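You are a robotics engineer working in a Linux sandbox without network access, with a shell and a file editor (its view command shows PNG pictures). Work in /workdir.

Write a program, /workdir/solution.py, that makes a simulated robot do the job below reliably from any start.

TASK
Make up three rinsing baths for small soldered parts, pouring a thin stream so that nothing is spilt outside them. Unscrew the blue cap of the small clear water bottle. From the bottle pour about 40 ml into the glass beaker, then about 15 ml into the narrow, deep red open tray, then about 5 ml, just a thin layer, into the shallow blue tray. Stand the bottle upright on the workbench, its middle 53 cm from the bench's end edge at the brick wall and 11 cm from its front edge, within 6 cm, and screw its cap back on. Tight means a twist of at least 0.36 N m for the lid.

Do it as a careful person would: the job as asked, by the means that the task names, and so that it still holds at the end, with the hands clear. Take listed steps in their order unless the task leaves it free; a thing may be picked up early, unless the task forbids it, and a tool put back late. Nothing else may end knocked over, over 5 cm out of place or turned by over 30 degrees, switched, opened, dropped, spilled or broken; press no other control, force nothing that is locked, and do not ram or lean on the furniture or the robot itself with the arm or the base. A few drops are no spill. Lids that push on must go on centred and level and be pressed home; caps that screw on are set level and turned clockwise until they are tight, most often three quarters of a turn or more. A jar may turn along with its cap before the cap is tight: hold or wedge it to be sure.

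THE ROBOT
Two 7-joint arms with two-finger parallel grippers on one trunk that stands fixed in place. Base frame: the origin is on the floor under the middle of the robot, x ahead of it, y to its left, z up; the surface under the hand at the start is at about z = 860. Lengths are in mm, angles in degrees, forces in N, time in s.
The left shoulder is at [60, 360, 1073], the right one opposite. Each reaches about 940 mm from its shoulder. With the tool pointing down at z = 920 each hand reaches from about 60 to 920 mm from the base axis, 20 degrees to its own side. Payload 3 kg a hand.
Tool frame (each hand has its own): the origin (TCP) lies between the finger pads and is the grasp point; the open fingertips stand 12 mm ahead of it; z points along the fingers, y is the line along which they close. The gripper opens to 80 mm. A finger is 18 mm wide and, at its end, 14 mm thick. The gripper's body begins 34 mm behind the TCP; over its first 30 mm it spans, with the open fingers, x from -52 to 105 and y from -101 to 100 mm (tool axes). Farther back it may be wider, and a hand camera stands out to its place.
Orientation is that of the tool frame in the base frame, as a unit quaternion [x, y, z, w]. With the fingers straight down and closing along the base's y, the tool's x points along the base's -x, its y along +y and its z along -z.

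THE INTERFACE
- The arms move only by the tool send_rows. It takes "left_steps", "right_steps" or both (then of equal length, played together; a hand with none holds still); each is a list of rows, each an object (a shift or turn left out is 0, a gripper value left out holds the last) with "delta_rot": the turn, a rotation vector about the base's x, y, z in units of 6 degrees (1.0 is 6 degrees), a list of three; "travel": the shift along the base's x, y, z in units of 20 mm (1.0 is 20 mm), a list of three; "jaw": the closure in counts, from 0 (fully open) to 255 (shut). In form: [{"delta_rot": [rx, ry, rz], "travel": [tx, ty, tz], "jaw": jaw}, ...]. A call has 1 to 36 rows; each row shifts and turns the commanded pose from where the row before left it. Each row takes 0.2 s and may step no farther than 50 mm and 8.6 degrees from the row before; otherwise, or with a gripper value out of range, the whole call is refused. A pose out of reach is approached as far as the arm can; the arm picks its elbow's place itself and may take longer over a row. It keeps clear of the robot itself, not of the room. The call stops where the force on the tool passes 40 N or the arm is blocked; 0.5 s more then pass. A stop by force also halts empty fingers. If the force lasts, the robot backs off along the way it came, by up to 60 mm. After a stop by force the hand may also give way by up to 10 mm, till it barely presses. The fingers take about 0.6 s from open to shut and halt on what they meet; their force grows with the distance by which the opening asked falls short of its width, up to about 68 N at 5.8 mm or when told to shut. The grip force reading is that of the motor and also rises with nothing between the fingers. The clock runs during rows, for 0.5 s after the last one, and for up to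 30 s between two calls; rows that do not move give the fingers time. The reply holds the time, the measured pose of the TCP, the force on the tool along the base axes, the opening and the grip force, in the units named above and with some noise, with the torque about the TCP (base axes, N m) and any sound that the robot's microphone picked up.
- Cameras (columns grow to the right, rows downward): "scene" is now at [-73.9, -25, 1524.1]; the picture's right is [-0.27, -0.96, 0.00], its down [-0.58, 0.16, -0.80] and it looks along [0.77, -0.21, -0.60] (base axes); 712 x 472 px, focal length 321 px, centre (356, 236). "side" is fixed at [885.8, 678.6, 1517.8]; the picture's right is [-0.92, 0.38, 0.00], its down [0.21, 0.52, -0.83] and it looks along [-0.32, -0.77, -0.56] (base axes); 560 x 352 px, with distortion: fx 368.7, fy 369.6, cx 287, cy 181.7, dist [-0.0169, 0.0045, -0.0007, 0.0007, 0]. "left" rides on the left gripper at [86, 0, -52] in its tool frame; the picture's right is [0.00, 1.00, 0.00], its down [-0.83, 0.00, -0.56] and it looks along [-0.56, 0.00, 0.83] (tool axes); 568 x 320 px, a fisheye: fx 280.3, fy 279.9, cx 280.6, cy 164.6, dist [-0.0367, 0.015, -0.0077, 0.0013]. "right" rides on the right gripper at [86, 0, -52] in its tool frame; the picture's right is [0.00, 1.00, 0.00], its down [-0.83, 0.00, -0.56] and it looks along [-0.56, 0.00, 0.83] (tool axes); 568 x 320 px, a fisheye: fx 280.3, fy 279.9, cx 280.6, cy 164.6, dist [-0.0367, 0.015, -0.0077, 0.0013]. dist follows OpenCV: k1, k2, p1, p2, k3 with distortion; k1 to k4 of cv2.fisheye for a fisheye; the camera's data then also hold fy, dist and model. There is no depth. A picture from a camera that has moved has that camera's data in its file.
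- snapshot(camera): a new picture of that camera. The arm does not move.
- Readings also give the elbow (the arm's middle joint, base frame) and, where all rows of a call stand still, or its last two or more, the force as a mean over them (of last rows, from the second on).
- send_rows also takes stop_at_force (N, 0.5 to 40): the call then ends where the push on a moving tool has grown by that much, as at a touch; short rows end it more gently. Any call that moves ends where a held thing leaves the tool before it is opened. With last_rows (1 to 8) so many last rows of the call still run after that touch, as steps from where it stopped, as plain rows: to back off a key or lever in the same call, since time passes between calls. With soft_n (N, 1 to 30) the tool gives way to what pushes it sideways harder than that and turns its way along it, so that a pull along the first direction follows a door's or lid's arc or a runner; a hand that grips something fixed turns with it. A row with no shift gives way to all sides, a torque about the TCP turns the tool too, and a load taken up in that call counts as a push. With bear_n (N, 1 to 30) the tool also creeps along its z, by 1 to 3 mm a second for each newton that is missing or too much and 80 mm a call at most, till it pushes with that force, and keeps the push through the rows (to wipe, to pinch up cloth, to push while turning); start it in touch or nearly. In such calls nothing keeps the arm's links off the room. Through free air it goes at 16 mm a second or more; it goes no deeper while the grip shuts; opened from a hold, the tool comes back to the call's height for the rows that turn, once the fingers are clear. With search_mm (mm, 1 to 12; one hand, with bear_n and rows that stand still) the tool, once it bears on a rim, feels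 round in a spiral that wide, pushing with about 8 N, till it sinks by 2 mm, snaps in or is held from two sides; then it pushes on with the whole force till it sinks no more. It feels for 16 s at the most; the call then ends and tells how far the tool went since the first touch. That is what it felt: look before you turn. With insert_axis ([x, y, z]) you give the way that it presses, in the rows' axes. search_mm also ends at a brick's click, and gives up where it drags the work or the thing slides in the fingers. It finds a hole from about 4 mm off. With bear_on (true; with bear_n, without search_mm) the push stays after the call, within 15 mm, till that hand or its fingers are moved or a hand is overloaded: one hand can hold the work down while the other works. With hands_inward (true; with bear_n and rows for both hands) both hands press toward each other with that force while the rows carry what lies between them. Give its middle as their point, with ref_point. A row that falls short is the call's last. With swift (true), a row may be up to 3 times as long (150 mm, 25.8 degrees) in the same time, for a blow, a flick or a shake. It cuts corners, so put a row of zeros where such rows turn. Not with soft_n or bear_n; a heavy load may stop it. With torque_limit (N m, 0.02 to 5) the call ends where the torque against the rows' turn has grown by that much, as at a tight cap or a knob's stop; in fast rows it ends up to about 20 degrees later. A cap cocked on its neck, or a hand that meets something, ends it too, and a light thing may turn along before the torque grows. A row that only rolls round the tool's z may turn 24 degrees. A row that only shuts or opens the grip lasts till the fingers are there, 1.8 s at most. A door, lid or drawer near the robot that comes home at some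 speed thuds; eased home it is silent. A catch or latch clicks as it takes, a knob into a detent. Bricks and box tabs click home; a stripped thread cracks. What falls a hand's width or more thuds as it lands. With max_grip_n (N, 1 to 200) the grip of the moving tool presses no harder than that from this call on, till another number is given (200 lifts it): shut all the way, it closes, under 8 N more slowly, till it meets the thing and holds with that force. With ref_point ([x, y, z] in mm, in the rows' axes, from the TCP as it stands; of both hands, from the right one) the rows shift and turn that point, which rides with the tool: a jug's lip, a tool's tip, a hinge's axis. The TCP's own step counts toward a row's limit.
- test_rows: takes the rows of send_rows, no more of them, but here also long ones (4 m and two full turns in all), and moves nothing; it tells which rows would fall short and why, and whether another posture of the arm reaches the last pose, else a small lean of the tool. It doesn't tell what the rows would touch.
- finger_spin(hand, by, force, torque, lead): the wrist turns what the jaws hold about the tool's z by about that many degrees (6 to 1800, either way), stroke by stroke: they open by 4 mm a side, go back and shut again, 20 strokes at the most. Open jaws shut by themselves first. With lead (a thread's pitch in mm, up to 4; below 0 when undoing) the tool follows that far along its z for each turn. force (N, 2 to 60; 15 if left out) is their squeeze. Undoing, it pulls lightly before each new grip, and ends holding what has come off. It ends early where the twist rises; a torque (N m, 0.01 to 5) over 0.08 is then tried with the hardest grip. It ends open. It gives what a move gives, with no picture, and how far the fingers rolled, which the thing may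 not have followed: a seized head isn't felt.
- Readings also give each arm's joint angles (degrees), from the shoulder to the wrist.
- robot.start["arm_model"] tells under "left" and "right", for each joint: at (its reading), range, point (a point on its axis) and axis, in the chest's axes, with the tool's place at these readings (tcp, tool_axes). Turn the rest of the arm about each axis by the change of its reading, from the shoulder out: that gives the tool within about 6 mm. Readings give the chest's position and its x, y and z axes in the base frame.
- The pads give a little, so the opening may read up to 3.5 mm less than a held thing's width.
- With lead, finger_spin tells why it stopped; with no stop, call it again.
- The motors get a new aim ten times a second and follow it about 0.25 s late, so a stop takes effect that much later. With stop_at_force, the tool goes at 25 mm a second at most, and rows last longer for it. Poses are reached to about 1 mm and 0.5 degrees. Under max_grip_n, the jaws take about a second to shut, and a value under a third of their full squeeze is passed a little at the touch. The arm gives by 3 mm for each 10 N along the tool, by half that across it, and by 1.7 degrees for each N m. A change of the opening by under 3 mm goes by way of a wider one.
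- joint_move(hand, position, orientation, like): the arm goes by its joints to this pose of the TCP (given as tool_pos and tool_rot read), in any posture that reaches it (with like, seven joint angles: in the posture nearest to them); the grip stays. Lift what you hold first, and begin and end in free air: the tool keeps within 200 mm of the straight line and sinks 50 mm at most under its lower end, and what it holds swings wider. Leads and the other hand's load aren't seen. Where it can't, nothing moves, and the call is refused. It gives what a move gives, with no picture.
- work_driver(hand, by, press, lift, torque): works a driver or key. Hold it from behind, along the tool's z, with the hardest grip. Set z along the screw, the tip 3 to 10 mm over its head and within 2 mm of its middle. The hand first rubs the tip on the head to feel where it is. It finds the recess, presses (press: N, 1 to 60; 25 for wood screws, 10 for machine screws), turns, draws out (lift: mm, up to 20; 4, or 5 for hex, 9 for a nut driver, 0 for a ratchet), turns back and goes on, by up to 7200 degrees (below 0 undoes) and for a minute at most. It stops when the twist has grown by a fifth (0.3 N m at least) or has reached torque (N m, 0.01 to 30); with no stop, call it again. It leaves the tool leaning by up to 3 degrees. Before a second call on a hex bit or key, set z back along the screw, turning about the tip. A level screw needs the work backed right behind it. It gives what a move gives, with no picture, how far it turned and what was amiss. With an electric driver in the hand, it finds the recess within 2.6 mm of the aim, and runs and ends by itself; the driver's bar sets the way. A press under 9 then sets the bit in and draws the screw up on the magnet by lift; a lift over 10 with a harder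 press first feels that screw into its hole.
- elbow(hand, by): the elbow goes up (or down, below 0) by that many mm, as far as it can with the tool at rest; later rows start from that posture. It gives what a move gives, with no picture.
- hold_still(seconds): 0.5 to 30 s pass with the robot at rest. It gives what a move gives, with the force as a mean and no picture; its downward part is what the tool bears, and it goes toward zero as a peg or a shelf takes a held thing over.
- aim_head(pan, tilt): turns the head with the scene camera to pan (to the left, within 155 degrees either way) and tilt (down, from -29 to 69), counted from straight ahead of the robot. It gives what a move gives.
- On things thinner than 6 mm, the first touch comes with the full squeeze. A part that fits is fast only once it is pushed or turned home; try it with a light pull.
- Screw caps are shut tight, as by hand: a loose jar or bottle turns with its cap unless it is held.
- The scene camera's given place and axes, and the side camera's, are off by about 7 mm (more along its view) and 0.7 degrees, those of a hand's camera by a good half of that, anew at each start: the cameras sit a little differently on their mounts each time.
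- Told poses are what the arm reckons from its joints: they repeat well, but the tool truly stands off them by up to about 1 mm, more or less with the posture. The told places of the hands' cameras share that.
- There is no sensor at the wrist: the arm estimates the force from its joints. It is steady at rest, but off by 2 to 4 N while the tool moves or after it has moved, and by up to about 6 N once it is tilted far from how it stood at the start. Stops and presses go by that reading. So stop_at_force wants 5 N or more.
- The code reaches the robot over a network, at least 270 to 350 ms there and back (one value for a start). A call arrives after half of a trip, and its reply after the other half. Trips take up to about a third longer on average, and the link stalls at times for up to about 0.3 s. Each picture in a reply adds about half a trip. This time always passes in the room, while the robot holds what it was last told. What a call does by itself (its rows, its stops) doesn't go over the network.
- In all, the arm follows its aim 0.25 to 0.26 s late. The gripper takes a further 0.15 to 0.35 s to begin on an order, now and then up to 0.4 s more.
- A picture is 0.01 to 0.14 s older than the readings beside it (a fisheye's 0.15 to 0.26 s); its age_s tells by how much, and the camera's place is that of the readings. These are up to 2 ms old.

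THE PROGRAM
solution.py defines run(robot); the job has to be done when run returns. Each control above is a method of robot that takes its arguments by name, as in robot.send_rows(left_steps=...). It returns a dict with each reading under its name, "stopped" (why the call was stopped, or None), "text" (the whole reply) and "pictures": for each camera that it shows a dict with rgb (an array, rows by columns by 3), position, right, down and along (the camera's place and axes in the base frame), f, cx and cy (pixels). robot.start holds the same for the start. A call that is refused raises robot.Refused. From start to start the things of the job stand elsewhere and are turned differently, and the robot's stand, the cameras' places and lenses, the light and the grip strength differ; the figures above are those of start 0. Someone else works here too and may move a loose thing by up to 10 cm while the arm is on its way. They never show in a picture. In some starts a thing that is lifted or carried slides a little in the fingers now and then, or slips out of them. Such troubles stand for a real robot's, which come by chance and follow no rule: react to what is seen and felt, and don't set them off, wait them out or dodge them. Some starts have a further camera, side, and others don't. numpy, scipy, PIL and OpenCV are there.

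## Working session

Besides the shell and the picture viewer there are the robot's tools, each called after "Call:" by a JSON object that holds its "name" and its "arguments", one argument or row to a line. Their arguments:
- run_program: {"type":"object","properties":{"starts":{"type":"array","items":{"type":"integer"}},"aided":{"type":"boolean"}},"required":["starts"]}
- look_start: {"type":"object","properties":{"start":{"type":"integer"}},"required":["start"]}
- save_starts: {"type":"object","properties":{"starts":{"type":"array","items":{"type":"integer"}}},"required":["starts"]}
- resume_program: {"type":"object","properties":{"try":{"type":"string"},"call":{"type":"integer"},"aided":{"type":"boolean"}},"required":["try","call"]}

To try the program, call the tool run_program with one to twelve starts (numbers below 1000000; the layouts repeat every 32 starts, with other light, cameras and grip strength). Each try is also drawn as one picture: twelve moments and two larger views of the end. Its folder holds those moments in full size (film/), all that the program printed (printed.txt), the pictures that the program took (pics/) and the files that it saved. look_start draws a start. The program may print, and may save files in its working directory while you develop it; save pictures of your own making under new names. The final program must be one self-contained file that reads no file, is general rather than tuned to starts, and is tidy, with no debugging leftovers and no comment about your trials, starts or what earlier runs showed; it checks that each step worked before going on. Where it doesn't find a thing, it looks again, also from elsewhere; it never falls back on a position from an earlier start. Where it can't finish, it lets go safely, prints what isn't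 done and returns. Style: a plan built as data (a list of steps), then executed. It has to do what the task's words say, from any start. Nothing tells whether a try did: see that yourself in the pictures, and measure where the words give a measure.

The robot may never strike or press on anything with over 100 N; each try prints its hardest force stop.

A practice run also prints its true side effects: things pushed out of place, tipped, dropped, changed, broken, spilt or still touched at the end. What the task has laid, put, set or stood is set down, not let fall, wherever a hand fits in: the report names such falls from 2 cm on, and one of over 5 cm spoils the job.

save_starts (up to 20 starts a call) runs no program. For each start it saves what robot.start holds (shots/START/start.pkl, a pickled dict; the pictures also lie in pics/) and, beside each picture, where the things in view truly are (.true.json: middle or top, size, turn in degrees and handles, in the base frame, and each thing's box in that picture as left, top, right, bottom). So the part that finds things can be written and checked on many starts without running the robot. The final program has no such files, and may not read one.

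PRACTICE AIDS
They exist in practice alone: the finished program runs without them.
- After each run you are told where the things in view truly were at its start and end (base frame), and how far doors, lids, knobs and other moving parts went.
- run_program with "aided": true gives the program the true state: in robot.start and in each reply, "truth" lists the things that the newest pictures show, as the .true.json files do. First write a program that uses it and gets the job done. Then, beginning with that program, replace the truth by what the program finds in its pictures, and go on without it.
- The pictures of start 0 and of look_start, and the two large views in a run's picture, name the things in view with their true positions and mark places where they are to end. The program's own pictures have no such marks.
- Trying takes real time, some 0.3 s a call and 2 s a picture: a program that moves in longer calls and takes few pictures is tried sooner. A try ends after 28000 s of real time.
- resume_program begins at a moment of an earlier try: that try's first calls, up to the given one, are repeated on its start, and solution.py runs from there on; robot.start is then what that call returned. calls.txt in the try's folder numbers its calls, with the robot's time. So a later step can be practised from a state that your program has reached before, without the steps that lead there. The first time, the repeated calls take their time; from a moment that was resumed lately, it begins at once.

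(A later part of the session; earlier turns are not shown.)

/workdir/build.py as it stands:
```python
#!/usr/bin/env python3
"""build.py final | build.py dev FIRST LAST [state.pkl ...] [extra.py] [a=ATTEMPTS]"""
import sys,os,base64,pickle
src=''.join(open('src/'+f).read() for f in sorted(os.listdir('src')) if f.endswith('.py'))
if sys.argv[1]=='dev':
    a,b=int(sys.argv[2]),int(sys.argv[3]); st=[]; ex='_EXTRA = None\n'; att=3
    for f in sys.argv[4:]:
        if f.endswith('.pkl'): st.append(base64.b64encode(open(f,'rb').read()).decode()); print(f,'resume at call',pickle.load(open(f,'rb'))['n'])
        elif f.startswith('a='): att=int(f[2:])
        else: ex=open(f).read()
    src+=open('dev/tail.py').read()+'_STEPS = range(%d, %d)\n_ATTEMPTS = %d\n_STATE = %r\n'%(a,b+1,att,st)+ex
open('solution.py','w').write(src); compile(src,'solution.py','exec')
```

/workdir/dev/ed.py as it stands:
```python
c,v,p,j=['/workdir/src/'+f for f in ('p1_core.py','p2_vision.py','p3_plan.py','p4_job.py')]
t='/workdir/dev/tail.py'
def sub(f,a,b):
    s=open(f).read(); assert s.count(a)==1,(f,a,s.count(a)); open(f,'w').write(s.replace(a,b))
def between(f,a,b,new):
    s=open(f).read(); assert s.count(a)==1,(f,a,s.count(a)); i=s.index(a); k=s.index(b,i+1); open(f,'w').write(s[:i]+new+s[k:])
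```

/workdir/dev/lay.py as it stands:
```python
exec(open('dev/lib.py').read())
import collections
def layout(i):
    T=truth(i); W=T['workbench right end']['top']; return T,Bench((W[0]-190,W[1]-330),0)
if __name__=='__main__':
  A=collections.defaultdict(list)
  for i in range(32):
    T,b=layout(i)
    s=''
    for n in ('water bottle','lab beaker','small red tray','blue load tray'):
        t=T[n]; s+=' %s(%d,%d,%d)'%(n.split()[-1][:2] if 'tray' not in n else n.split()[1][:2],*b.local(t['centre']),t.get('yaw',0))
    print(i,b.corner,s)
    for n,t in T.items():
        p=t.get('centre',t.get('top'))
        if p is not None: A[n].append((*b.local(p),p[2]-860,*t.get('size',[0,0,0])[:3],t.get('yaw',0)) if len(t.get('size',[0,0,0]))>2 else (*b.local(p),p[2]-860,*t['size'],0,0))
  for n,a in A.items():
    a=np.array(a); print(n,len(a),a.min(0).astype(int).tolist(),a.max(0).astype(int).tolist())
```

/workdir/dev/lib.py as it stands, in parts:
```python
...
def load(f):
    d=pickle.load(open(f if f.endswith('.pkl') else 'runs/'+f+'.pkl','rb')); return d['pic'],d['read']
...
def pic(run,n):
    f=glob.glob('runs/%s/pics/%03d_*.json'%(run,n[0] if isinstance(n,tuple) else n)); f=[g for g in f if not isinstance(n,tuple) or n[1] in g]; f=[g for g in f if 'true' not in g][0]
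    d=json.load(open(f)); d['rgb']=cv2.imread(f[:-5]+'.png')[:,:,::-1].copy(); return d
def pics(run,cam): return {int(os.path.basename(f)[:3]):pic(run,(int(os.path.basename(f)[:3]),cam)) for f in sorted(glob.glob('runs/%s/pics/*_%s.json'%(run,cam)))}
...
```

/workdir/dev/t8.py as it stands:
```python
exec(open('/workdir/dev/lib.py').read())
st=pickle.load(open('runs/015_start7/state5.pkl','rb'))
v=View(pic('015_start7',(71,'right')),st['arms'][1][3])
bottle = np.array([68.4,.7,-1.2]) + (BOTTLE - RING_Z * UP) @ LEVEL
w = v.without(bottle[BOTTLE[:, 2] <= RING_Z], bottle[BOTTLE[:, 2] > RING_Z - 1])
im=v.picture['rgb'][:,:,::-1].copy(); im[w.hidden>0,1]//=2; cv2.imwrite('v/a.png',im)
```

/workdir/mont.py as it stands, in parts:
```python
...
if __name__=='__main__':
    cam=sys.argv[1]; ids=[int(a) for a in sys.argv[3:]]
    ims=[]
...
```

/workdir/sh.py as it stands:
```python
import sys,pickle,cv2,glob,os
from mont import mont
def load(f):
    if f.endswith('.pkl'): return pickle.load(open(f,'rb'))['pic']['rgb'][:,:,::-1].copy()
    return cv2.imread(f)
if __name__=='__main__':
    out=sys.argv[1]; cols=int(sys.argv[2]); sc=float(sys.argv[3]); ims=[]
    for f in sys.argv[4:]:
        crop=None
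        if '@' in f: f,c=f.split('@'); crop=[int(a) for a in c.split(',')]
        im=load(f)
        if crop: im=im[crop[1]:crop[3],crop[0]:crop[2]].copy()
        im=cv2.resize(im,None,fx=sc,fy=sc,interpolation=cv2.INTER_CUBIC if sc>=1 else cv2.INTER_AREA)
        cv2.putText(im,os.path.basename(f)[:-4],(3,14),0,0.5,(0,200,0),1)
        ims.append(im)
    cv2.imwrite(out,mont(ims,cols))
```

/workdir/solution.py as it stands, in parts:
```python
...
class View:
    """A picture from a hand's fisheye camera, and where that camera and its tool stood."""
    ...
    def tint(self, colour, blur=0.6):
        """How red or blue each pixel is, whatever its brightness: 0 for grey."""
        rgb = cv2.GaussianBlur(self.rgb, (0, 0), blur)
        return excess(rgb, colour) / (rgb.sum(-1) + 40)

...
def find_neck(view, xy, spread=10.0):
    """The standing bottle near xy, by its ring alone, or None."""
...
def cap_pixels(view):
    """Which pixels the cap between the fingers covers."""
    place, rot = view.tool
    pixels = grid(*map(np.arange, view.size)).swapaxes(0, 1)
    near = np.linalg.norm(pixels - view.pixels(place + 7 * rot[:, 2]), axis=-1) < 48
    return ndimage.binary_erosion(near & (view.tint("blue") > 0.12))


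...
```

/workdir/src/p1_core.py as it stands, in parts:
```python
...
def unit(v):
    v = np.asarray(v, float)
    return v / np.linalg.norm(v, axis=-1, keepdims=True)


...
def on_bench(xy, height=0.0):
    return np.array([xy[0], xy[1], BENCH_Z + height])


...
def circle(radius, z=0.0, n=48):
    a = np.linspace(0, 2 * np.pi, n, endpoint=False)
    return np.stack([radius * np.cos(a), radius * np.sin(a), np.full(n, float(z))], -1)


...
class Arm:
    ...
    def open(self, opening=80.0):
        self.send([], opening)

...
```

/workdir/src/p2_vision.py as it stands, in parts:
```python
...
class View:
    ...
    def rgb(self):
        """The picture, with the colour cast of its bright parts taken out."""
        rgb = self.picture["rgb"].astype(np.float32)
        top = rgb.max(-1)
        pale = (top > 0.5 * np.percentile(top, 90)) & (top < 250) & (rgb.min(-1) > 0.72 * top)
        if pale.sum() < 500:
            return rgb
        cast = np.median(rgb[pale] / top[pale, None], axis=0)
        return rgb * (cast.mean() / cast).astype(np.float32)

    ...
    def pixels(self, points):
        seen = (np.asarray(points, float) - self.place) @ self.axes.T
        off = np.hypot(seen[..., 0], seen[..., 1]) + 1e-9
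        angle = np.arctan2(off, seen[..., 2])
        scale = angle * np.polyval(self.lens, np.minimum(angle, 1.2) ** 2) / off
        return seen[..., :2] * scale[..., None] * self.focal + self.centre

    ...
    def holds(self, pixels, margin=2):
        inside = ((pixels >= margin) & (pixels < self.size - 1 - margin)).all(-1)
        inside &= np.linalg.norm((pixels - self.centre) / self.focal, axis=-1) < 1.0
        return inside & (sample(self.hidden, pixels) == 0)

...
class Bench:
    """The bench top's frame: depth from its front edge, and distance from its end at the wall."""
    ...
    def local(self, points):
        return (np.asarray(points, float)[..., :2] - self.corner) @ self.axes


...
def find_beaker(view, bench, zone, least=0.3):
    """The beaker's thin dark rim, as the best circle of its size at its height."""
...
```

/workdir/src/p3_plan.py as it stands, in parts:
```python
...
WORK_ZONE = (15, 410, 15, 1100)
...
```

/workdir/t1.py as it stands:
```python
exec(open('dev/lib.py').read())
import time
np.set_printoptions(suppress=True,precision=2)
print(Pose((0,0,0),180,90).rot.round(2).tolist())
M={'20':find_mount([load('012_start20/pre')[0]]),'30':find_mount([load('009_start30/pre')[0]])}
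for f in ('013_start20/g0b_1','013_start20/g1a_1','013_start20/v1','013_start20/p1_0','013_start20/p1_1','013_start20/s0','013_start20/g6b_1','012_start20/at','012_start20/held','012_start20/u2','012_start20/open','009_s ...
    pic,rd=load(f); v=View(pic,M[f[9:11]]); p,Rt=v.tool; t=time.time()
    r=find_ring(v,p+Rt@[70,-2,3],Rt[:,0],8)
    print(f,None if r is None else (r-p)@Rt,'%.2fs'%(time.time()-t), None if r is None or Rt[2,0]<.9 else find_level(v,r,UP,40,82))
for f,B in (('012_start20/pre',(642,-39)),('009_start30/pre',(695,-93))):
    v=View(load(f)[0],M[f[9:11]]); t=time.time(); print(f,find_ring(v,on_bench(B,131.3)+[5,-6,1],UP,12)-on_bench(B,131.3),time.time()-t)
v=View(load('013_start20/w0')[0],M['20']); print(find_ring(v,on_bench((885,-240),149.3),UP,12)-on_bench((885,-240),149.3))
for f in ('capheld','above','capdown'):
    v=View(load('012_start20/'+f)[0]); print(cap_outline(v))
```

Call:
{"name": "resume_program", "arguments": {
  "try": "015_start7",
  "call": 49
}}

```text
start 7: the program crashed; ended at 229 s after 51 calls; force stops 0; side effects: water bottle is still touched; water bottle/cap is still touched; picture: runs/017_start7/film.png
truly, at the start (base frame, mm): water bottle middle [674.0, -77.0, 934.0], turned 164.0 degrees; lab beaker middle [736.0, -354.0, 907.0], turned -12.0 degrees; small red tray middle [744.0, 152.0, 870.0], turned -136.0 degrees; blue load tray middle [736.0, 58.0, 864.0], turned -6.0 degrees; workbench right end top [780.0, -220.0, 860.0], turned -90.0 degrees; lid middle [674.0, -77.0, 1003.0], turned 164.0 degrees; vice jaw middle [544.0, -420.0, 930.0], slid to 0.0 (shut 0.0, open 80.0); vice screw bar middle [470.0, -420.0, 906.0], turned to 0.0 degrees (shut 0.0, open 200.0)
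truly, at the end (base frame, mm): water bottle middle [697.0, -25.0, 934.0], turned 164.0 degrees; lab beaker middle [736.0, -354.0, 907.0], turned -12.0 degrees; small red tray middle [744.0, 152.0, 870.0], turned -136.0 degrees; blue load tray middle [736.0, 58.0, 864.0], turned -6.0 degrees; workbench right end top [780.0, -220.0, 860.0], turned -90.0 degrees; lid middle [698.0, -23.0, 1049.0], turned 151.0 degrees; brass wire coil middle [880.0, 44.0, 862.0], turned 130.0 degrees; copper wire coil middle [903.0, 82.0, 862.0], turned 90.0 degrees; cell tester middle [915.0, -95.0, 871.0], turned -90.0 degrees; test button middle [935.0, -122.0, 884.0], slid to -0.0 (shut 0.0, open 3.0); AA cell middle [996.0, -62.0, 867.0], turned -6.0 degrees; AA cell middle [1000.0, -88.0, 867.0], turned -1.0 degrees; AA cell middle [996.0, -114.0, 867.0], turned 4.0 degrees; AA cell middle [1000.0, -140.0, 867.0], turned 9.0 degrees; big flat screwdriver middle [1030.0, 102.0, 875.0], turned 63.0 degrees; parts scale tare button middle [879.0, -315.0, 879.0], slid to -0.0 (shut 0.0, open 2.0)
truly, parts that move: vice jaw slides from 0 (shut) to 80 (open) mm: 0 at the start, 0 to 0 on the way, 0 at the end; vice screw bar turns from 0 (shut) to 200 (open) degrees: 0 at the start, 0 to 0 on the way, 0 at the end; crane boom turns from 0 (shut) to 360 (open) degrees: -0 at the start, -0 to -0 on the way, -0 at the end; parts scale tare button slides from 0 (shut) to 2 (open) mm: -0 at the start, -0 to -0 on the way, -0 at the end; hook down button slides from 0 (shut) to 3 (open) mm: -0 at the start, -0 to -0 on the way, -0 at the end; test button slides from 0 (shut) to 3 (open) mm: -0 at the start, -0 to -0 on the way, -0 at the end; hoist line turns from -80 (shut) to 80 (open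) degrees: -0 at the start, -0 to -0 on the way, -0 at the end; hoist line slides from -15 (shut) to 24 (open) mm: 0 at the start, 0 to 0 on the way, 0 at the end
60|152   stream from 112.5 want 14.0 reck 14.0 lean 0.00 ready 0.0 err -0.21 [22, 27]
63|157   gauge 98.1 ring [68.48, 0.67, -1.4]
14.4 ml are in the red tray.
74|184   stream from 98.1 want 4.7 reck 4.7 lean 0.00 ready 0.4 err 0.01 [13, 11]
77|189   gauge 93.4 ring [68.42, 0.79, -1.63]
4.6 ml are in the blue tray.
Traceback (most recent call last):
  File "solution.py", line 1606, in run
    if not carry_out(job, step):
           ~~~~~~~~~^^^^^^^^^^^
  File "solution.py", line 1506, in carry_out
    step.action(job, *step.arguments)
    ~~~~~~~~~~~^^^^^^^^^^^^^^^^^^^^^^
  File "solution.py", line 1261, in set_cap_on
    neck = find_neck(view, pose.place[:2], 4)
  File "solution.py", line 1551, in g
    r = f(*a, **k); (_say if loud else _log)('  ' + name, show(r, *a)); return r
  File "solution.py", line 694, in find_neck
    if unit(way)[2] > -0.2 or not view.holds(view.pixels(near), 20):
                                  ~~~~~~~~~~^^^^^^^^^^^^^^^^^^^^^^^
  File "solution.py", line 344, in holds
    return inside & (sample(self.hidden, pixels) == 0)
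                     ~~~~~~^^^^^^^^^^^^^^^^^^^^^
  File "solution.py", line 362, in sample
    return ndimage.map_coordinates(image, [pixels[..., 1], pixels[..., 0]], order=1, mode="nearest")
           ~~~~~~~~~~~~~~~~~~~~~~~^^^^^^^^^^^^^^^^^^^^^^^^^^^^^^^^^^^^^^^^^^^^^^^^^^^^^^^^^^^^^^^^^^
RuntimeError: input and output rank must be > 0
```

```bash
cd /workdir && python3 - <<'E'
exec(open('dev/ed.py').read())
sub(v,"""    return ndimage.map_coordinates(image, [pixels[..., 1], pixels[..., 0]], order=1, mode="nearest")
""","""    values = ndimage.map_coordinates(image, pixels.reshape(-1, 2).T[::-1], order=1, mode="nearest")
    return values.reshape(pixels.shape[:-1])
""")
E
python3 dev/t8.py; ls runs/017_start7 runs/017_start7/film; ls runs/017_start7/pics | grep -v json | tr '\n' ' '; sed -n '/STEP 7/,$p' runs/017_start7/log.txt | cut -c1-190
```

```text
runs/017_start7:
calls.txt
film
film.png
log.txt
pics
pour60.pkl
pour74.pkl
printed.txt
solution.py
state5.pkl
state6.pkl
state7.pkl
state8.pkl

runs/017_start7/film:
00_0s.png
01_12s.png
02_39s.png
03_50s.png
04_71s.png
05_85s.png
06_113s.png
07_130s.png
08_158s.png
09_178s.png
10_210s.png
11_229s.png
066_right.png 069_right.png 072_right.png 074_right.png 084_right.png 087_right.png 090_right.png 092_right.png 101_right.png 103_right.png 110_right.png 112_right.png 114_right.png 118_right.png 120_left.png 125_left.png 127_left.png   77  189.1 STEP 7 stand the bottle at its place
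  78  192.1 r 7  [698.3, -25.3, 1075.4] F [2.7, 5.2, -5.7] M [0.31, -0.5, -0.55] w 53.6 J [45.0, 20.0, -11.0, 113.0, -129.0, 52.0, -32.0]  
  79  192.1 snapshot right 
  79  192.1   find_ring ([697.7, -25.0, 1143.7], [68.33, 0.76, -1.43])
  80  194.9 r 7  [697.9, -24.8, 931.2] F [1.4, 2.9, -7.2] M [0.27, -0.68, -0.29] w 53.6 J [44.0, 35.0, -9.0, 111.0, -133.0, 61.0, -20.0]  
  81  197.2 r 9 {'stop_at_force': 6.0} [698.4, -24.8, 923.1] F [0.7, 3.1, -4.8] M [0.41, -0.65, -0.42] w 53.6 J [44.0, 36.0, -9.0, 110.0, -133.0, 62.0, -20.0] stopped in row 7 (right hand): 
  82  198.6 r 1  [698.4, -24.8, 923.1] F [0.9, 4.0, -4.4] M [0.41, -0.64, -0.48] w 79.9 J [44.0, 36.0, -9.0, 110.0, -133.0, 62.0, -20.0]  
  83  201.4 r 10  [602.9, -19.7, 1074.9] F [0.8, 4.3, -5.0] M [0.37, -0.54, -0.68] w 79.9 J [49.0, 9.0, -7.0, 128.0, -125.0, 61.0, -33.0]  
  84  202.4 r 1  [601.7, -20.5, 1074.9] F [-0.1, 4.1, -4.1] M [0.41, -0.41, -0.61] w 79.9 J [49.0, 8.0, -7.0, 129.0, -125.0, 61.0, -33.0]  
  85  202.4 snapshot right 
  85  202.4   find_thing ('beaker', ([741.2, -353.2], 0, 8.3))
  85  202.4   find_thing ('red tray', None)
  85  202.4   find_thing ('blue tray', ([741.4, 61.3], -6, 2.3))
  85  202.4   find_thing ('open bottle', ([700.9, -23.3], -1, 1.1))
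  85  202.4   find_thing ('cap', None)
  86  205.0 r 5  [605.2, -18.2, 965.2] F [1.6, 3.3, -5.4] M [0.43, -0.57, -0.34] w 79.9 J [49.0, 22.0, -6.0, 127.0, -128.0, 68.0, -22.0]  
  87  205.0 snapshot right 
  87  205.0   find_thing ('beaker', ([743.1, -357.2], 0, 17.9))
  87  205.0   find_thing ('red tray', ([748.8, 156.3], -45, 3.0))
  87  205.0   find_thing ('blue tray', ([741.9, 60.8], -7, 2.3))
  87  205.0   find_thing ('open bottle', ([702.0, -24.3], 3, 1.8))
  87  205.0   find_thing ('cap', None)
  88  208.2 r 7  [688.5, -22.6, 923.3] F [1.6, 3.9, -7.3] M [0.13, -0.79, -0.47] w 79.9 J [44.0, 36.0, -8.0, 112.0, -133.0, 63.0, -20.0]  
  89  208.2 snapshot right 
  89  208.2   find_ring ([697.6, -24.6, 992.3], [68.51, 1.99, 8.44])
  90  210.4 r 4  [697.2, -25.0, 923.0] F [1.8, 4.4, -5.4] M [0.25, -0.67, -0.55] w 79.9 J [43.0, 36.0, -8.0, 110.0, -133.0, 62.0, -20.0]  
  91  212.2 r 1 {'max_grip_n': 50.0} [697.1, -24.9, 922.8] F [1.7, 4.5, -5.6] M [0.22, -0.68, -0.57] w 53.6 J [43.0, 36.0, -8.0, 110.0, -133.0, 62.0, -20.0]  
  92  212.2 snapshot right 
  92  212.2   find_ring ([697.8, -24.9, 991.8], [68.59, 0.67, -0.14])
  92  212.2 STEP 8 set the cap on the bottle
  93  217.6 l 18  [657.4, 294.9, 926.6] F [0.4, 0.4, 0.4] M [-0.11, 0.13, 0.13] w 59.9 J [13.0, 19.0, -7.0, 116.0, 4.0, 45.0, 3.0]  
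  94  217.6 snapshot left 
  94  217.6   find_thing ('beaker', None)
  94  217.6   find_thing ('red tray', ([741.7, 151.7], -46, 3.0))
  94  217.6   find_thing ('blue tray', ([735.4, 55.1], -6, 5.1))
  94  217.6   find_thing ('cap', ([657.5, 295.1], 0, 0.9))
  95  220.3 l 6  [656.9, 294.7, 874.6] F [0.1, -0.1, 0.9] M [0.02, -0.04, 0.12] w 59.9 J [13.0, 25.0, -6.0, 116.0, 4.0, 40.0, 4.0]  
  96  221.4 l 1  [657.6, 295.4, 875.8] F [-1.2, -1.7, 0.9] M [0.13, -0.11, 0.08] w 59.9 J [12.0, 25.0, -6.0, 116.0, 4.0, 40.0, 3.0]  
  97  223.8 l 1 {'max_grip_n': 45.0} [657.3, 295.6, 875.6] F [-0.1, 0.0, 1.2] M [0.1, 0.01, 0.26] w 28.5 J [12.0, 24.0, -6.0, 116.0, 4.0, 39.0, 3.0]  
  98  223.8 snapshot left 
  99  228.0 l 14  [696.2, -25.3, 1056.5] F [-0.6, 1.9, 0.1] M [-0.13, 0.03, 0.09] w 28.5 J [31.0, 39.0, 0.0, 64.0, 0.0, 77.0, 72.0]  
 100  228.0 snapshot left 
```

View /workdir/runs/017_start7/film.png

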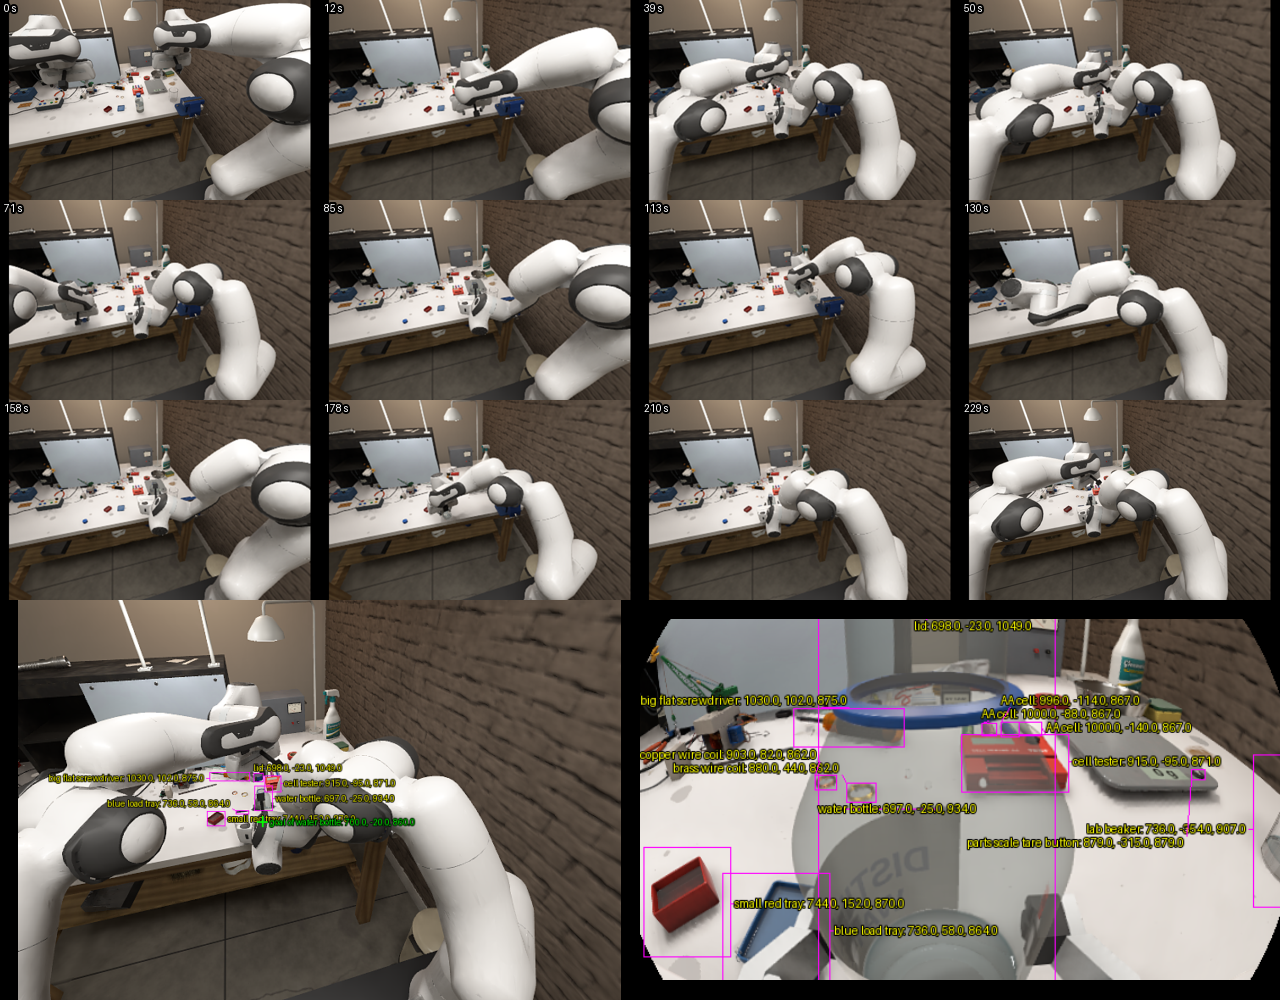

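```bash
cd /workdir && python3 sh.py v/a.png 3 0.85 runs/017_start7/pics/{120,125,127}_left.png runs/017_start7/pics/{087,101,112}_right.png
cat > dev/t8.py <<'E'
exec(open('/workdir/dev/lib.py').read())
st=pickle.load(open('runs/017_start7/state8.pkl','rb'))
v=View(pic('017_start7',(127,'left')),st['arms'][0][3]); print(v.tool[0])
print(find_neck(v,(697.6,-24.9),4))
v0=View(pic('017_start7',(125,'left')),st['arms'][0][3]); cov=cap_pixels(v0); print(cov.sum(),(v.tint('blue')[cov]<0.06).mean())
E
python3 dev/t8.py
python3 - <<'E'
s=open('/workdir/build.py').read()
s=s.replace("a,b=int(sys.argv[2]),int(sys.argv[3]); st=[]","steps=[i for r in sys.argv[2].split(',') for i in range(int(r.split('-')[0]),int(r.split('-')[-1])+1)]; st=[]").replace("sys.argv[4:]","sys.argv[3:]").replace("'_STEPS = range(%d, %d)\\n","'_STEPS = %r\\n").replace("%(a,b+1,att,st)","%(steps,att,st)").replace("dev FIRST LAST","dev 0-3,7-10")
open('/workdir/build.py','w').write(s)
E
python3 build.py dev 0-3,7-10 a=1; tail -4 solution.py
```

```text
[ 695.53686161  -23.98788609 1055.63580633]
Sighting(xy=array([695.75078834, -25.36869361]), angle=0.0, doubt=np.float64(0.6663908488112689))
3948 0.0
_STEPS = [0, 1, 2, 3, 7, 8, 9, 10]
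_ATTEMPTS = 1
_STATE = []
_EXTRA = None
```

View /workdir/v/a.png

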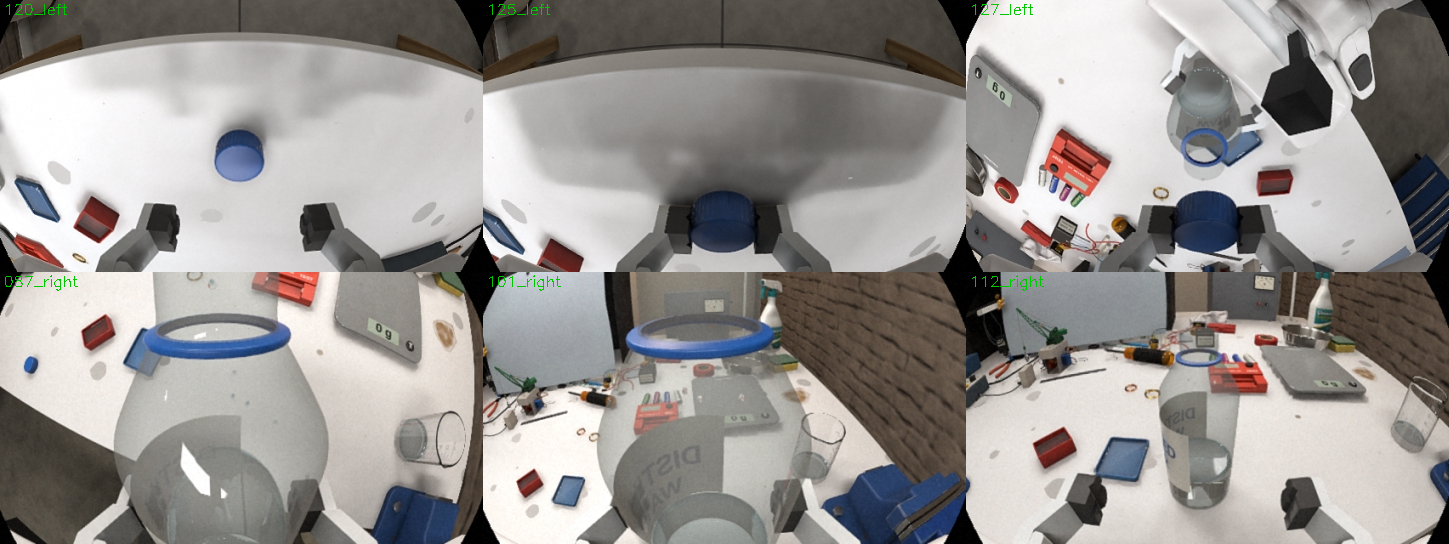

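Call:
{"name": "run_program", "arguments": {
  "starts": [12,23]
}}

```text
start 12: the program ran to its end; ended at 26 s after 14 calls; force stops 0; side effects: none; picture: runs/018_start12/film.png
truly, at the start (base frame, mm): water bottle middle [819.0, 68.0, 934.0], turned -127.0 degrees; lab beaker middle [779.0, -183.0, 907.0], turned 21.0 degrees; small red tray middle [793.0, 290.0, 870.0], turned 8.0 degrees; blue load tray middle [855.0, -68.0, 864.0], turned -94.0 degrees; workbench right end top [830.0, -170.0, 860.0], turned -90.0 degrees; vice jaw middle [594.0, -370.0, 930.0], slid to 0.0 (shut 0.0, open 80.0); vice screw bar middle [520.0, -370.0, 906.0], turned to 0.0 degrees (shut 0.0, open 200.0); lid middle [819.0, 68.0, 1003.0], turned -127.0 degrees
truly, at the end (base frame, mm): water bottle middle [819.0, 68.0, 934.0], turned -127.0 degrees; lab beaker middle [779.0, -183.0, 907.0], turned 21.0 degrees; small red tray middle [793.0, 290.0, 870.0], turned 8.0 degrees; blue load tray middle [855.0, -68.0, 864.0], turned -94.0 degrees; workbench right end top [830.0, -170.0, 860.0], turned -90.0 degrees; lid middle [819.0, 68.0, 1003.0], turned -127.0 degrees; vice jaw middle [594.0, -370.0, 930.0], slid to 0.0 (shut 0.0, open 80.0); parts scale tare button middle [929.0, -265.0, 879.0], slid to -0.0 (shut 0.0, open 2.0); vice screw bar middle [520.0, -370.0, 906.0], turned to 0.0 degrees (shut 0.0, open 200.0); test button middle [985.0, -72.0, 884.0], slid to -0.0 (shut 0.0, open 3.0); cell tester middle [965.0, -45.0, 871.0], turned -90.0 degrees; brass wire coil middle [930.0, 94.0, 862.0], turned 130.0 degrees; parts scale middle [1015.0, -210.0, 869.0], turned -90.0 degrees; AA cell middle [1046.0, -64.0, 867.0], turned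 4.0 degrees; AA cell middle [1050.0, -90.0, 867.0], turned 9.0 degrees; AA cell middle [1050.0, -38.0, 867.0], turned -1.0 degrees
truly, parts that move: vice jaw slides from 0 (shut) to 80 (open) mm: 0 at the start, 0 to 0 on the way, 0 at the end; vice screw bar turns from 0 (shut) to 200 (open) degrees: 0 at the start, 0 to 0 on the way, 0 at the end; crane boom turns from 0 (shut) to 360 (open) degrees: -0 at the start, -0 to -0 on the way, -0 at the end; parts scale tare button slides from 0 (shut) to 2 (open) mm: -0 at the start, -0 to -0 on the way, -0 at the end; test button slides from 0 (shut) to 3 (open) mm: -0 at the start, -0 to -0 on the way, -0 at the end
9|15 bench [639.2, -499.2] -0.1 {'red tray': ([793.8, 289.4], -83, 2.6), 'blue tray': ([857.8, -69.0], 85, 2.9), 'bottle': ([818.8, 68.3], 0, 3.5), 'beaker': ([781.1, -183.2], 0, 2.9)}
Could not take hold of the bottle: the right arm did not get where it was sent.
Could not let go: the right arm did not get where it was sent.
NOT DONE take hold of the bottle
0:0/0s 1:9/15s end 14/25s real 55s

start 23: the program ran to its end; ended at 46 s after 22 calls; force stops 0; side effects: none; picture: runs/018_start23/film.png
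truly, at the start (base frame, mm): water bottle middle [869.0, 7.0, 934.0], turned 81.0 degrees; lab beaker middle [946.0, -309.0, 907.0], turned 20.0 degrees; small red tray middle [905.0, 402.0, 870.0], turned -67.0 degrees; blue load tray middle [848.0, 163.0, 864.0], turned 119.0 degrees; workbench right end top [830.0, -120.0, 860.0], turned -90.0 degrees; vice jaw middle [595.0, -320.0, 930.0], slid to 0.0 (shut 0.0, open 80.0); vice screw bar middle [520.0, -320.0, 906.0], turned to 0.0 degrees (shut 0.0, open 200.0); lid middle [869.0, 7.0, 1003.0], turned 81.0 degrees
truly, at the end (base frame, mm): water bottle middle [869.0, 7.0, 934.0], turned 81.0 degrees; lab beaker middle [946.0, -309.0, 907.0], turned 20.0 degrees; small red tray middle [905.0, 402.0, 870.0], turned -67.0 degrees; blue load tray middle [848.0, 163.0, 864.0], turned 119.0 degrees; workbench right end top [830.0, -120.0, 860.0], turned -90.0 degrees; lid middle [869.0, 7.0, 1003.0], turned 81.0 degrees; vice jaw middle [595.0, -320.0, 930.0], slid to 0.0 (shut 0.0, open 80.0); parts scale tare button middle [929.0, -215.0, 879.0], slid to -0.0 (shut 0.0, open 2.0); vice screw bar middle [520.0, -320.0, 906.0], turned to 0.0 degrees (shut 0.0, open 200.0); test button middle [985.0, -22.0, 884.0], slid to -0.0 (shut 0.0, open 3.0); cell tester middle [965.0, 5.0, 871.0], turned -90.0 degrees; brass wire coil middle [930.0, 144.0, 862.0], turned 130.0 degrees; parts scale middle [1015.0, -160.0, 869.0], turned -90.0 degrees; AA cell middle [1046.0, -14.0, 867.0], turned 4.0 degrees; AA cell middle [1050.0, -40.0, 867.0], turned 9.0 degrees; copper wire coil middle [953.0, 182.0, 862.0], turned 90.0 degrees
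truly, parts that move: vice jaw slides from 0 (shut) to 80 (open) mm: 0 at the start, 0 to 0 on the way, 0 at the end; vice screw bar turns from 0 (shut) to 200 (open) degrees: 0 at the start, 0 to 0 on the way, 0 at the end; crane boom turns from 0 (shut) to 360 (open) degrees: -0 at the start, -0 to -0 on the way, -0 at the end; parts scale tare button slides from 0 (shut) to 2 (open) mm: -0 at the start, -0 to -0 on the way, -0 at the end; test button slides from 0 (shut) to 3 (open) mm: -0 at the start, -0 to -0 on the way, -0 at the end
17|37   search ('beaker',)
17|37 bench [638.4, -451.5] -0.0 {'red tray': ([909.2, 399.4], 21, 3.8), 'blue tray': ([851.4, 159.7], -61, 2.7), 'bottle': ([866.2, 4.2], -2, 3.7), 'beaker': ([660.1, -296.8], 0, 4.4)}
Could not take hold of the bottle: the right arm did not get where it was sent.
Could not let go: the right arm did not get where it was sent.
NOT DONE take hold of the bottle
0:0/0s 1:17/37s end 22/45s real 71s
```

```bash
cd /workdir && sed -n '/STEP 1/,$p' runs/018_start12/log.txt | cut -c1-190; echo; grep -v -E "tray|bottle'" runs/018_start23/log.txt | cut -c1-170; cat dev/t1.py; sed -n 1,60p dev/base.py
```

```text
   9   15.7 STEP 1 take hold of the bottle
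  10   21.2 r 27  [696.7, -125.7, 1115.1] F [0.3, -1.4, 1.5] M [0.19, -0.01, 0.26] w 79.9 J [21.0, 55.0, 9.0, 26.0, -17.0, 121.0, -25.0]  
  11   22.3 l 1  [430.4, 460.4, 1230.0] F [1.3, -1.4, -1.1] M [0.47, 0.41, 0.21] w 79.9 J [5.0, -33.0, -15.0, 126.0, -8.0, 86.0, -97.0]  
  12   23.3 l 1  [430.3, 459.8, 1229.6] F [0.0, -1.5, -1.3] M [0.49, 0.25, 0.12] w 79.9 J [5.0, -33.0, -15.0, 126.0, -8.0, 86.0, -97.0]  
  13   24.4 r 1  [696.3, -125.6, 1115.4] F [1.0, -0.2, 1.1] M [-0.05, 0.09, 0.14] w 79.9 J [21.0, 54.0, 9.0, 26.0, -17.0, 121.0, -25.0]  
  14   25.6 r 23  [694.9, -126.0, 1114.9] F [1.6, -0.8, 1.8] M [0.1, 0.05, 0.22] w 79.9 J [21.0, 55.0, 9.0, 26.0, -18.0, 122.0, -25.0]  

   0    0.0 STEP 0 find the bench and the things on it
   0    0.0   find_bench ([638.1, -458.0], -0.17)
   1    2.6 l 9  [495.6, 442.5, 1050.4] F [1.6, -1.1, -0.3] M [0.04, 0.12, 0.04] w 80.0 J [-3.0, -17.0, -8.0, 140.0, -3.0, 57.0, -9.0]  
   2    2.6 snapshot left 
   3    6.0 l 9  [689.4, 261.6, 1129.5] F [0.4, -0.6, 0.1] M [-0.14, 0.09, 0.01] w 80.0 J [7.0, 14.0, 2.0, 91.0, -1.0, 75.0, 9.0]  
   4    6.0 snapshot left 
   4    6.0   find_mount [-0.0, -4.6, 4.4, -0.1]
   5   10.4 l 14  [428.8, 460.1, 1230.1] F [1.0, -1.4, -1.2] M [0.09, 0.05, 0.06] w 80.0 J [3.0, -33.0, -14.0, 126.0, -7.0, 86.0, -98.0]  
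   6   12.9 r 8  [495.1, -26.7, 1050.0] F [2.6, 0.9, -0.7] M [0.06, 0.14, -0.07] w 80.0 J [21.0, 1.0, 16.0, 120.0, -0.0, 59.0, 38.0]  
   7   12.9 snapshot right 
   8   16.2 r 8  [689.7, -158.0, 1130.0] F [0.4, 0.8, 0.1] M [-0.16, 0.04, -0.09] w 80.0 J [11.0, 19.0, 8.0, 84.0, -2.0, 77.0, 19.0]  
   9   16.2 snapshot right 
   9   16.2   find_mount [-3.4, 0.8, 9.7, 0.3]
   9   16.2   find_bench ([638.4, -451.5], -0.04)
   9   16.2   find_thing ('beaker', ([923.9, 387.4], 0, 9.8))
   9   16.2   find_thing ('beaker', None)
   9   16.2   find_thing ('beaker', None)
   9   16.2   find_thing ('beaker', ([940.5, -310.9], 0, 6.2))
   9   16.2   find_thing ('beaker', ([747.0, 376.8], 0, 20.4))
   9   16.2   find_thing ('beaker', ([943.0, -311.0], 0, 6.9))
  10   22.9 r 14  [429.6, -460.5, 1229.6] F [1.3, 1.5, 0.2] M [-0.16, 0.22, -0.03] w 80.0 J [3.0, -32.0, -13.0, 126.0, -7.0, 86.0, -98.0]  
  11   26.6 l 14  [677.7, 68.3, 1119.2] F [1.2, -2.0, 0.0] M [0.06, 0.27, 0.03] w 80.0 J [16.0, 24.0, 12.0, 78.0, -5.0, 78.0, 28.0]  
  12   26.6 snapshot left 
  12   26.6   find_thing ('beaker', ([958.5, -322.7], 0, 17.3))
  13   29.5 l 6  [677.0, 229.0, 1119.6] F [1.1, -2.6, 0.9] M [0.22, 0.03, 0.11] w 80.0 J [5.0, 13.0, 8.0, 94.0, -2.0, 73.0, 13.0]  
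  14   29.5 snapshot left 
  14   29.5   find_thing ('beaker', ([989.1, 213.7], 0, 11.2))
  15   34.1 l 14  [431.0, 459.6, 1229.0] F [1.8, -1.2, 0.9] M [0.07, 0.26, 0.02] w 80.0 J [1.0, -32.0, -12.0, 126.0, -6.0, 86.0, -99.0]  
  16   37.8 r 14  [678.1, -92.2, 1118.9] F [0.8, 0.3, -1.7] M [-0.22, 0.05, -0.1] w 80.0 J [14.0, 22.0, 12.0, 82.0, -4.0, 76.0, 26.0]  
  17   37.8 snapshot right 
  17   37.8   find_thing ('beaker', ([660.1, -296.8], 0, 4.4))
  17   37.8   search ('beaker',)
  17   37.8 STEP 1 take hold of the bottle
  18   41.2 r 28  [694.2, -74.4, 1110.1] F [0.5, 2.0, -0.8] M [-0.05, 0.16, -0.13] w 80.0 J [22.0, 55.0, 11.0, 26.0, -11.0, 116.0, -8.0]  
  19   42.3 l 1  [430.8, 459.8, 1229.2] F [1.0, -0.3, -0.5] M [0.04, 0.06, 0.13] w 80.0 J [0.0, -32.0, -12.0, 126.0, -6.0, 86.0, -99.0]  
  20   43.4 l 1  [429.8, 459.4, 1230.7] F [1.0, -1.3, 0.0] M [0.2, 0.14, 0.14] w 80.0 J [0.0, -32.0, -12.0, 126.0, -6.0, 86.0, -99.0]  
  21   44.5 r 1  [694.2, -74.7, 1109.9] F [-1.3, 2.0, -1.5] M [-0.15, 0.01, -0.1] w 80.0 J [22.0, 55.0, 11.0, 26.0, -11.0, 116.0, -7.0]  
  22   45.7 r 24  [692.7, -75.5, 1108.7] F [0.0, 1.1, -2.0] M [-0.09, 0.02, -0.08] w 80.0 J [22.0, 54.0, 10.0, 28.0, -11.0, 116.0, -7.0]  
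exec(open('dev/lay.py').read().split("if __name__")[0])
import time
class FakeRobot:
    class Refused(Exception): pass
    def __init__(s,i): s.start=start(i)
names={'bottle':'water bottle','beaker':'lab beaker','red tray':'small red tray','blue tray':'blue load tray'}
def fake(i):
    T,b=layout(i); job=Job(FakeRobot(i)); job.place=Workplace(b)
    for n,t in names.items(): job.place.things[n]=Sighting(np.array(T[t]['centre'][:2],float),T[t]['yaw']+(90 if n=='red tray' else 0),1)
    return job,b
if __name__=='__main__':
  for i in range(32):
    job,b=fake(i); P=job.place; t=time.time()
    B=P.things['bottle'].xy
    g=P.side_grasp(job.right,B)
    s='%2d grasp %s Lslack %4d'%(i,'None     ' if g.pose is None else '%4d m%3d'%(g.pose.angles[0],g.merit),job.left.slack(above_bottle(B,0,raised=45)))
    for arms,w in ((job.arms,160),(job.arms,38)):
        try: xy=P.bottle_spot(arms,job.left,w); s+=' spot%s'%np.round(b.local(xy)-GOAL).astype(int)
        except Failed: s+=' NOSPOT'
    c=P.cap_spot(job.left); P.things['cap']=Sighting(c,0,1); s+=' cap%s'%b.local(c).astype(int); del P.things['bottle']
    job.holder=job.right; job.volume=150
    for st in PLAN[4:7]:
        bath=st.arguments[0]; w=job.spouts(bath,job.arms)
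        if not w: s+=' | NONE'; continue
        w=w[0]; job.holder=w.arm; job.volume-=bath.amount
        s+=' | %s h%d r%d sl%d rm%d'%(w.arm.name[0],w.heading-w.arm.bearing(w.xy),w.roll,min(map(w.arm.slack,w.way_down())),P.room(w.swept(),bath.name))
    print(s,'%.1fs'%(time.time()-t))
import math, time, pickle
import numpy as np, cv2
from scipy.spatial.transform import Rotation as Rot

def rv(v): return Rot.from_rotvec(np.asarray(v,float),degrees=True).as_matrix()
def rz(a): return rv([0,0,a])
def ry(a): return rv([0,a,0])
def rx(a): return rv([a,0,0])
def unit(v):
    v=np.asarray(v,float); return v/np.linalg.norm(v)
DOWN=np.array([[-1.,0,0],[0,1,0],[0,0,-1]])
SIDE=np.array([[0.,0,1],[0,-1,0],[1,0,0]])   # z ahead, x up

class Kin:
    def __init__(s,start,hand):
        m=start['arm_model'][hand]
        C=np.array(start['chest axes'],float).T; c=np.array(start['chest position'],float)
        s.at=np.array(m['at']); s.lo,s.hi=np.array(m['range']).T
        s.pt=np.array(m['point'])@C.T+c; s.ax=np.array([unit(a) for a in m['axis']])@C.T
        s.tcp=C@np.array(m['tcp'])+c
        U,_,V=np.linalg.svd(C@np.array(m['tool_axes']).T); s.R=U@V
    def fk(s,q):
        R=np.eye(3); t=np.zeros(3); P=[];A=[];F=[]
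        for i in range(7):
            p=R@s.pt[i]+t; a=R@s.ax[i]; P.append(p);A.append(a)
            Q=cv2.Rodrigues(a*math.radians(q[i]-s.at[i]))[0]
            R=Q@R; t=Q@(t-p)+p; F.append((R,t))
        return R@s.tcp+t,R@s.R,np.array(P),np.array(A)
    def ik(s,p,R,q0,iters=60,margin=3):
        q=np.array(q0,float)
        for _ in range(iters):
            t,Q,P,A=s.fk(q)
            e=np.r_[(p-t)/200,cv2.Rodrigues(R@Q.T)[0].ravel()]
            if np.linalg.norm(e)<1e-3: return q
            J=np.vstack([np.cross(A,t-P).T/200,A.T])
            free=np.ones(7,bool)
            for k in range(3):
                Jf=J*free
                d=np.degrees(Jf.T@np.linalg.solve(Jf@Jf.T+2e-3*np.eye(6),e))
                bad=((q>=s.hi-margin)&(d>0))|((q<=s.lo+margin)&(d<0))
                if not bad.any(): break
                free&=~bad
            d*=min(1,15/max(1e-9,abs(d).max()))
            q=np.clip(q+d,s.lo+margin,s.hi-margin)
        return None

class Rig:
    def __init__(s,robot):
        s.r=robot; s.last=dict(robot.start); s.n=0
    def take(s,rep):
        s.last.update({k:v for k,v in rep.items()}); return rep
    def pos(s,h): return np.array(s.last[h+'_tool_pos'],float)
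    def rot(s,h): return Rot.from_quat(s.last[h+'_tool_rot']).as_matrix()
    def q(s,h): return np.array(s.last[h+'_joint angles'],float)
    def rows(s,h,p,R=None,mm=40,deg=8,jaw=None,p0=None,R0=None):
        p0=s.pos(h) if p0 is None else p0; R0=s.rot(h) if R0 is None else R0
        d=np.asarray(p,float)-p0
        w=np.zeros(3) if R is None else Rot.from_matrix(R@R0.T).as_rotvec(degrees=True)
        n=max(1,math.ceil(max(np.linalg.norm(d)/mm,np.linalg.norm(w)/deg)))
        row={'travel':(d/n/20).tolist(),'delta_rot':(w/n/6).tolist()}
```

```bash
cd /workdir && cat dev/lay.py && cat > dev/t10.py <<'E'
exec(open('/workdir/dev/lay.py').read().split("if __name__")[0])
import re
def views():
    for run in sorted(os.listdir('runs')):
        if int(run[:3])<14 or run[:3] in ('016',): continue
        i=int(run.split('start')[1]); T,b=layout(i%32)
        sts=sorted(glob.glob('runs/%s/state[1-9].pkl'%run))
        if not sts: continue
        st=pickle.load(open(sts[0],'rb'))
        for cam in ('left','right'):
            seen=[]
            for n,p in pics(run,cam).items():
                v=View(p,st['arms'][cam=='right'][3])
                if any(np.linalg.norm(v.place-q)<8 for q in seen): continue
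                seen.append(v.place)
                yield run,n,cam,v,T,b
if __name__=='__main__':
  out=[]
  for run,n,cam,v,T,b in views():
    xy=np.array(T['lab beaker']['centre'][:2],float)
    if v.place[2]<1040: continue
    vis=v.holds(v.pixels(on_bench(xy,95)+circle(35))).mean()
    def sc(s):
        if not s: return 0
        way=on_bench(s.xy,95)-v.place; return np.linalg.norm(way)/v.focal[0]/-unit(way)[2]/s.doubt
    t=find_beaker(v,Bench(xy,0),(-15,15,-15,15),0.05) if vis>0.9 else None
    a=find_beaker(v,b,WORK_ZONE,0.05)
    false=a and np.linalg.norm(a.xy-xy)>20
    out.append((run,n,cam[0],sc(t),t and t.doubt,sc(a) if false else 0,a.doubt if false else 0,b.local(a.xy).round() if false else ''))
  print('true',sorted((round(o[3],2),round(o[4],1)) for o in out if o[3]))
  for o in sorted(out,key=lambda o:-o[5])[:14]: print(o[0],o[1],o[2],'false %.2f doubt %.1f'%o[5:7],o[7])
E
python3 dev/t10.py 2>&1 | sed 's/np.float64//g; s/np.float32//g'
```

```text
exec(open('dev/lib.py').read())
import collections
def layout(i):
    T=truth(i); W=T['workbench right end']['top']; return T,Bench((W[0]-190,W[1]-330),0)
if __name__=='__main__':
  A=collections.defaultdict(list)
  for i in range(32):
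    T,b=layout(i)
    s=''
    for n in ('water bottle','lab beaker','small red tray','blue load tray'):
        t=T[n]; s+=' %s(%d,%d,%d)'%(n.split()[-1][:2] if 'tray' not in n else n.split()[1][:2],*b.local(t['centre']),t.get('yaw',0))
    print(i,b.corner,s)
    for n,t in T.items():
        p=t.get('centre',t.get('top'))
        if p is not None: A[n].append((*b.local(p),p[2]-860,*t.get('size',[0,0,0])[:3],t.get('yaw',0)) if len(t.get('size',[0,0,0]))>2 else (*b.local(p),p[2]-860,*t['size'],0,0))
  for n,a in A.items():
    a=np.array(a); print(n,len(a),a.min(0).astype(int).tolist(),a.max(0).astype(int).tolist())
true [((0.14), (28.7)), ((0.14), (45.3)), ((0.15), (29.8)), ((0.21), (38.3)), ((0.22), (21.3)), ((0.23), (15.4)), ((0.24), (28.9)), ((0.27), (9.3)), ((0.27), (17.1)), ((0.29), (4.9)), ((0.29), (6.6)), ((0.3), (14.8)), ((0.3), (20.3)), ((0.31), (9.4)), ((0.32), (17.5)), ((0.33), (13.1)), ((0.34), (1.7)), ((0.34), (9.4)), ((0.36), (8.8)), ((0.36), (12.5)), ((0.36), (16.9)), ((0.37), (7.5)), ((0.37), (9.8)), ((0.39), (9.2)), ((0.41), (4.0)), ((0.41), (8.1)), ((0.43), (9.2)), ((0.44), (6.7)), ((0.45), (5.5)), ((0.46), (11.9)), ((0.49), (2.7)), ((0.49), (6.1)), ((0.5), (8.6)), ((0.52), (3.3)), ((0.54), (3.7)), ((0.56), (3.7)), ((0.57), (4.1)), ((0.57), (4.3)), ((0.57), (6.2)), ((0.58), (3.5)), ((0.58), (4.0)), ((0.59), (2.0)), ((0.59), (6.3)), ((0.6), (2.1)), ((0.61), (2.1)), ((0.61), (2.1)), ((0.61), (2.5)), ((0.61), (3.2)), ((0.61), (6.3)), ((0.62), (3.2)), ((0.62), (3.4)), ((0.63), (2.5)), ((0.64), (4.1)), ((0.65), (2.9)), ((0.66), (3.1)), ((0.66), (3.4))]
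014_start29 5 l false 0.42 doubt 5.9 [227. 527.]
014_start29 0 l false 0.38 doubt 11.4 [277. 422.]
017_start7 90 r false 0.37 doubt 5.7 [232. 525.]
018_start23 9 r false 0.37 doubt 20.3 [107. 827.]
015_start20 106 l false 0.37 doubt 14.4 [409. 291.]
014_start5 16 r false 0.36 doubt 18.9 [336. 214.]
018_start23 0 l false 0.36 doubt 9.8 [284. 837.]
018_start23 22 r false 0.36 doubt 4.2 [ 20. 153.]
015_start7 121 l false 0.35 doubt 6.2 [230. 526.]
014_start29 16 r false 0.35 doubt 17.4 [325. 213.]
014_start16 5 l false 0.35 doubt 7.0 [225. 534.]
015_start7 81 r false 0.35 doubt 14.5 [270. 916.]
018_start12 9 r false 0.35 doubt 21.4 [119. 846.]
015_start20 14 r false 0.35 doubt 8.8 [314. 582.]
```

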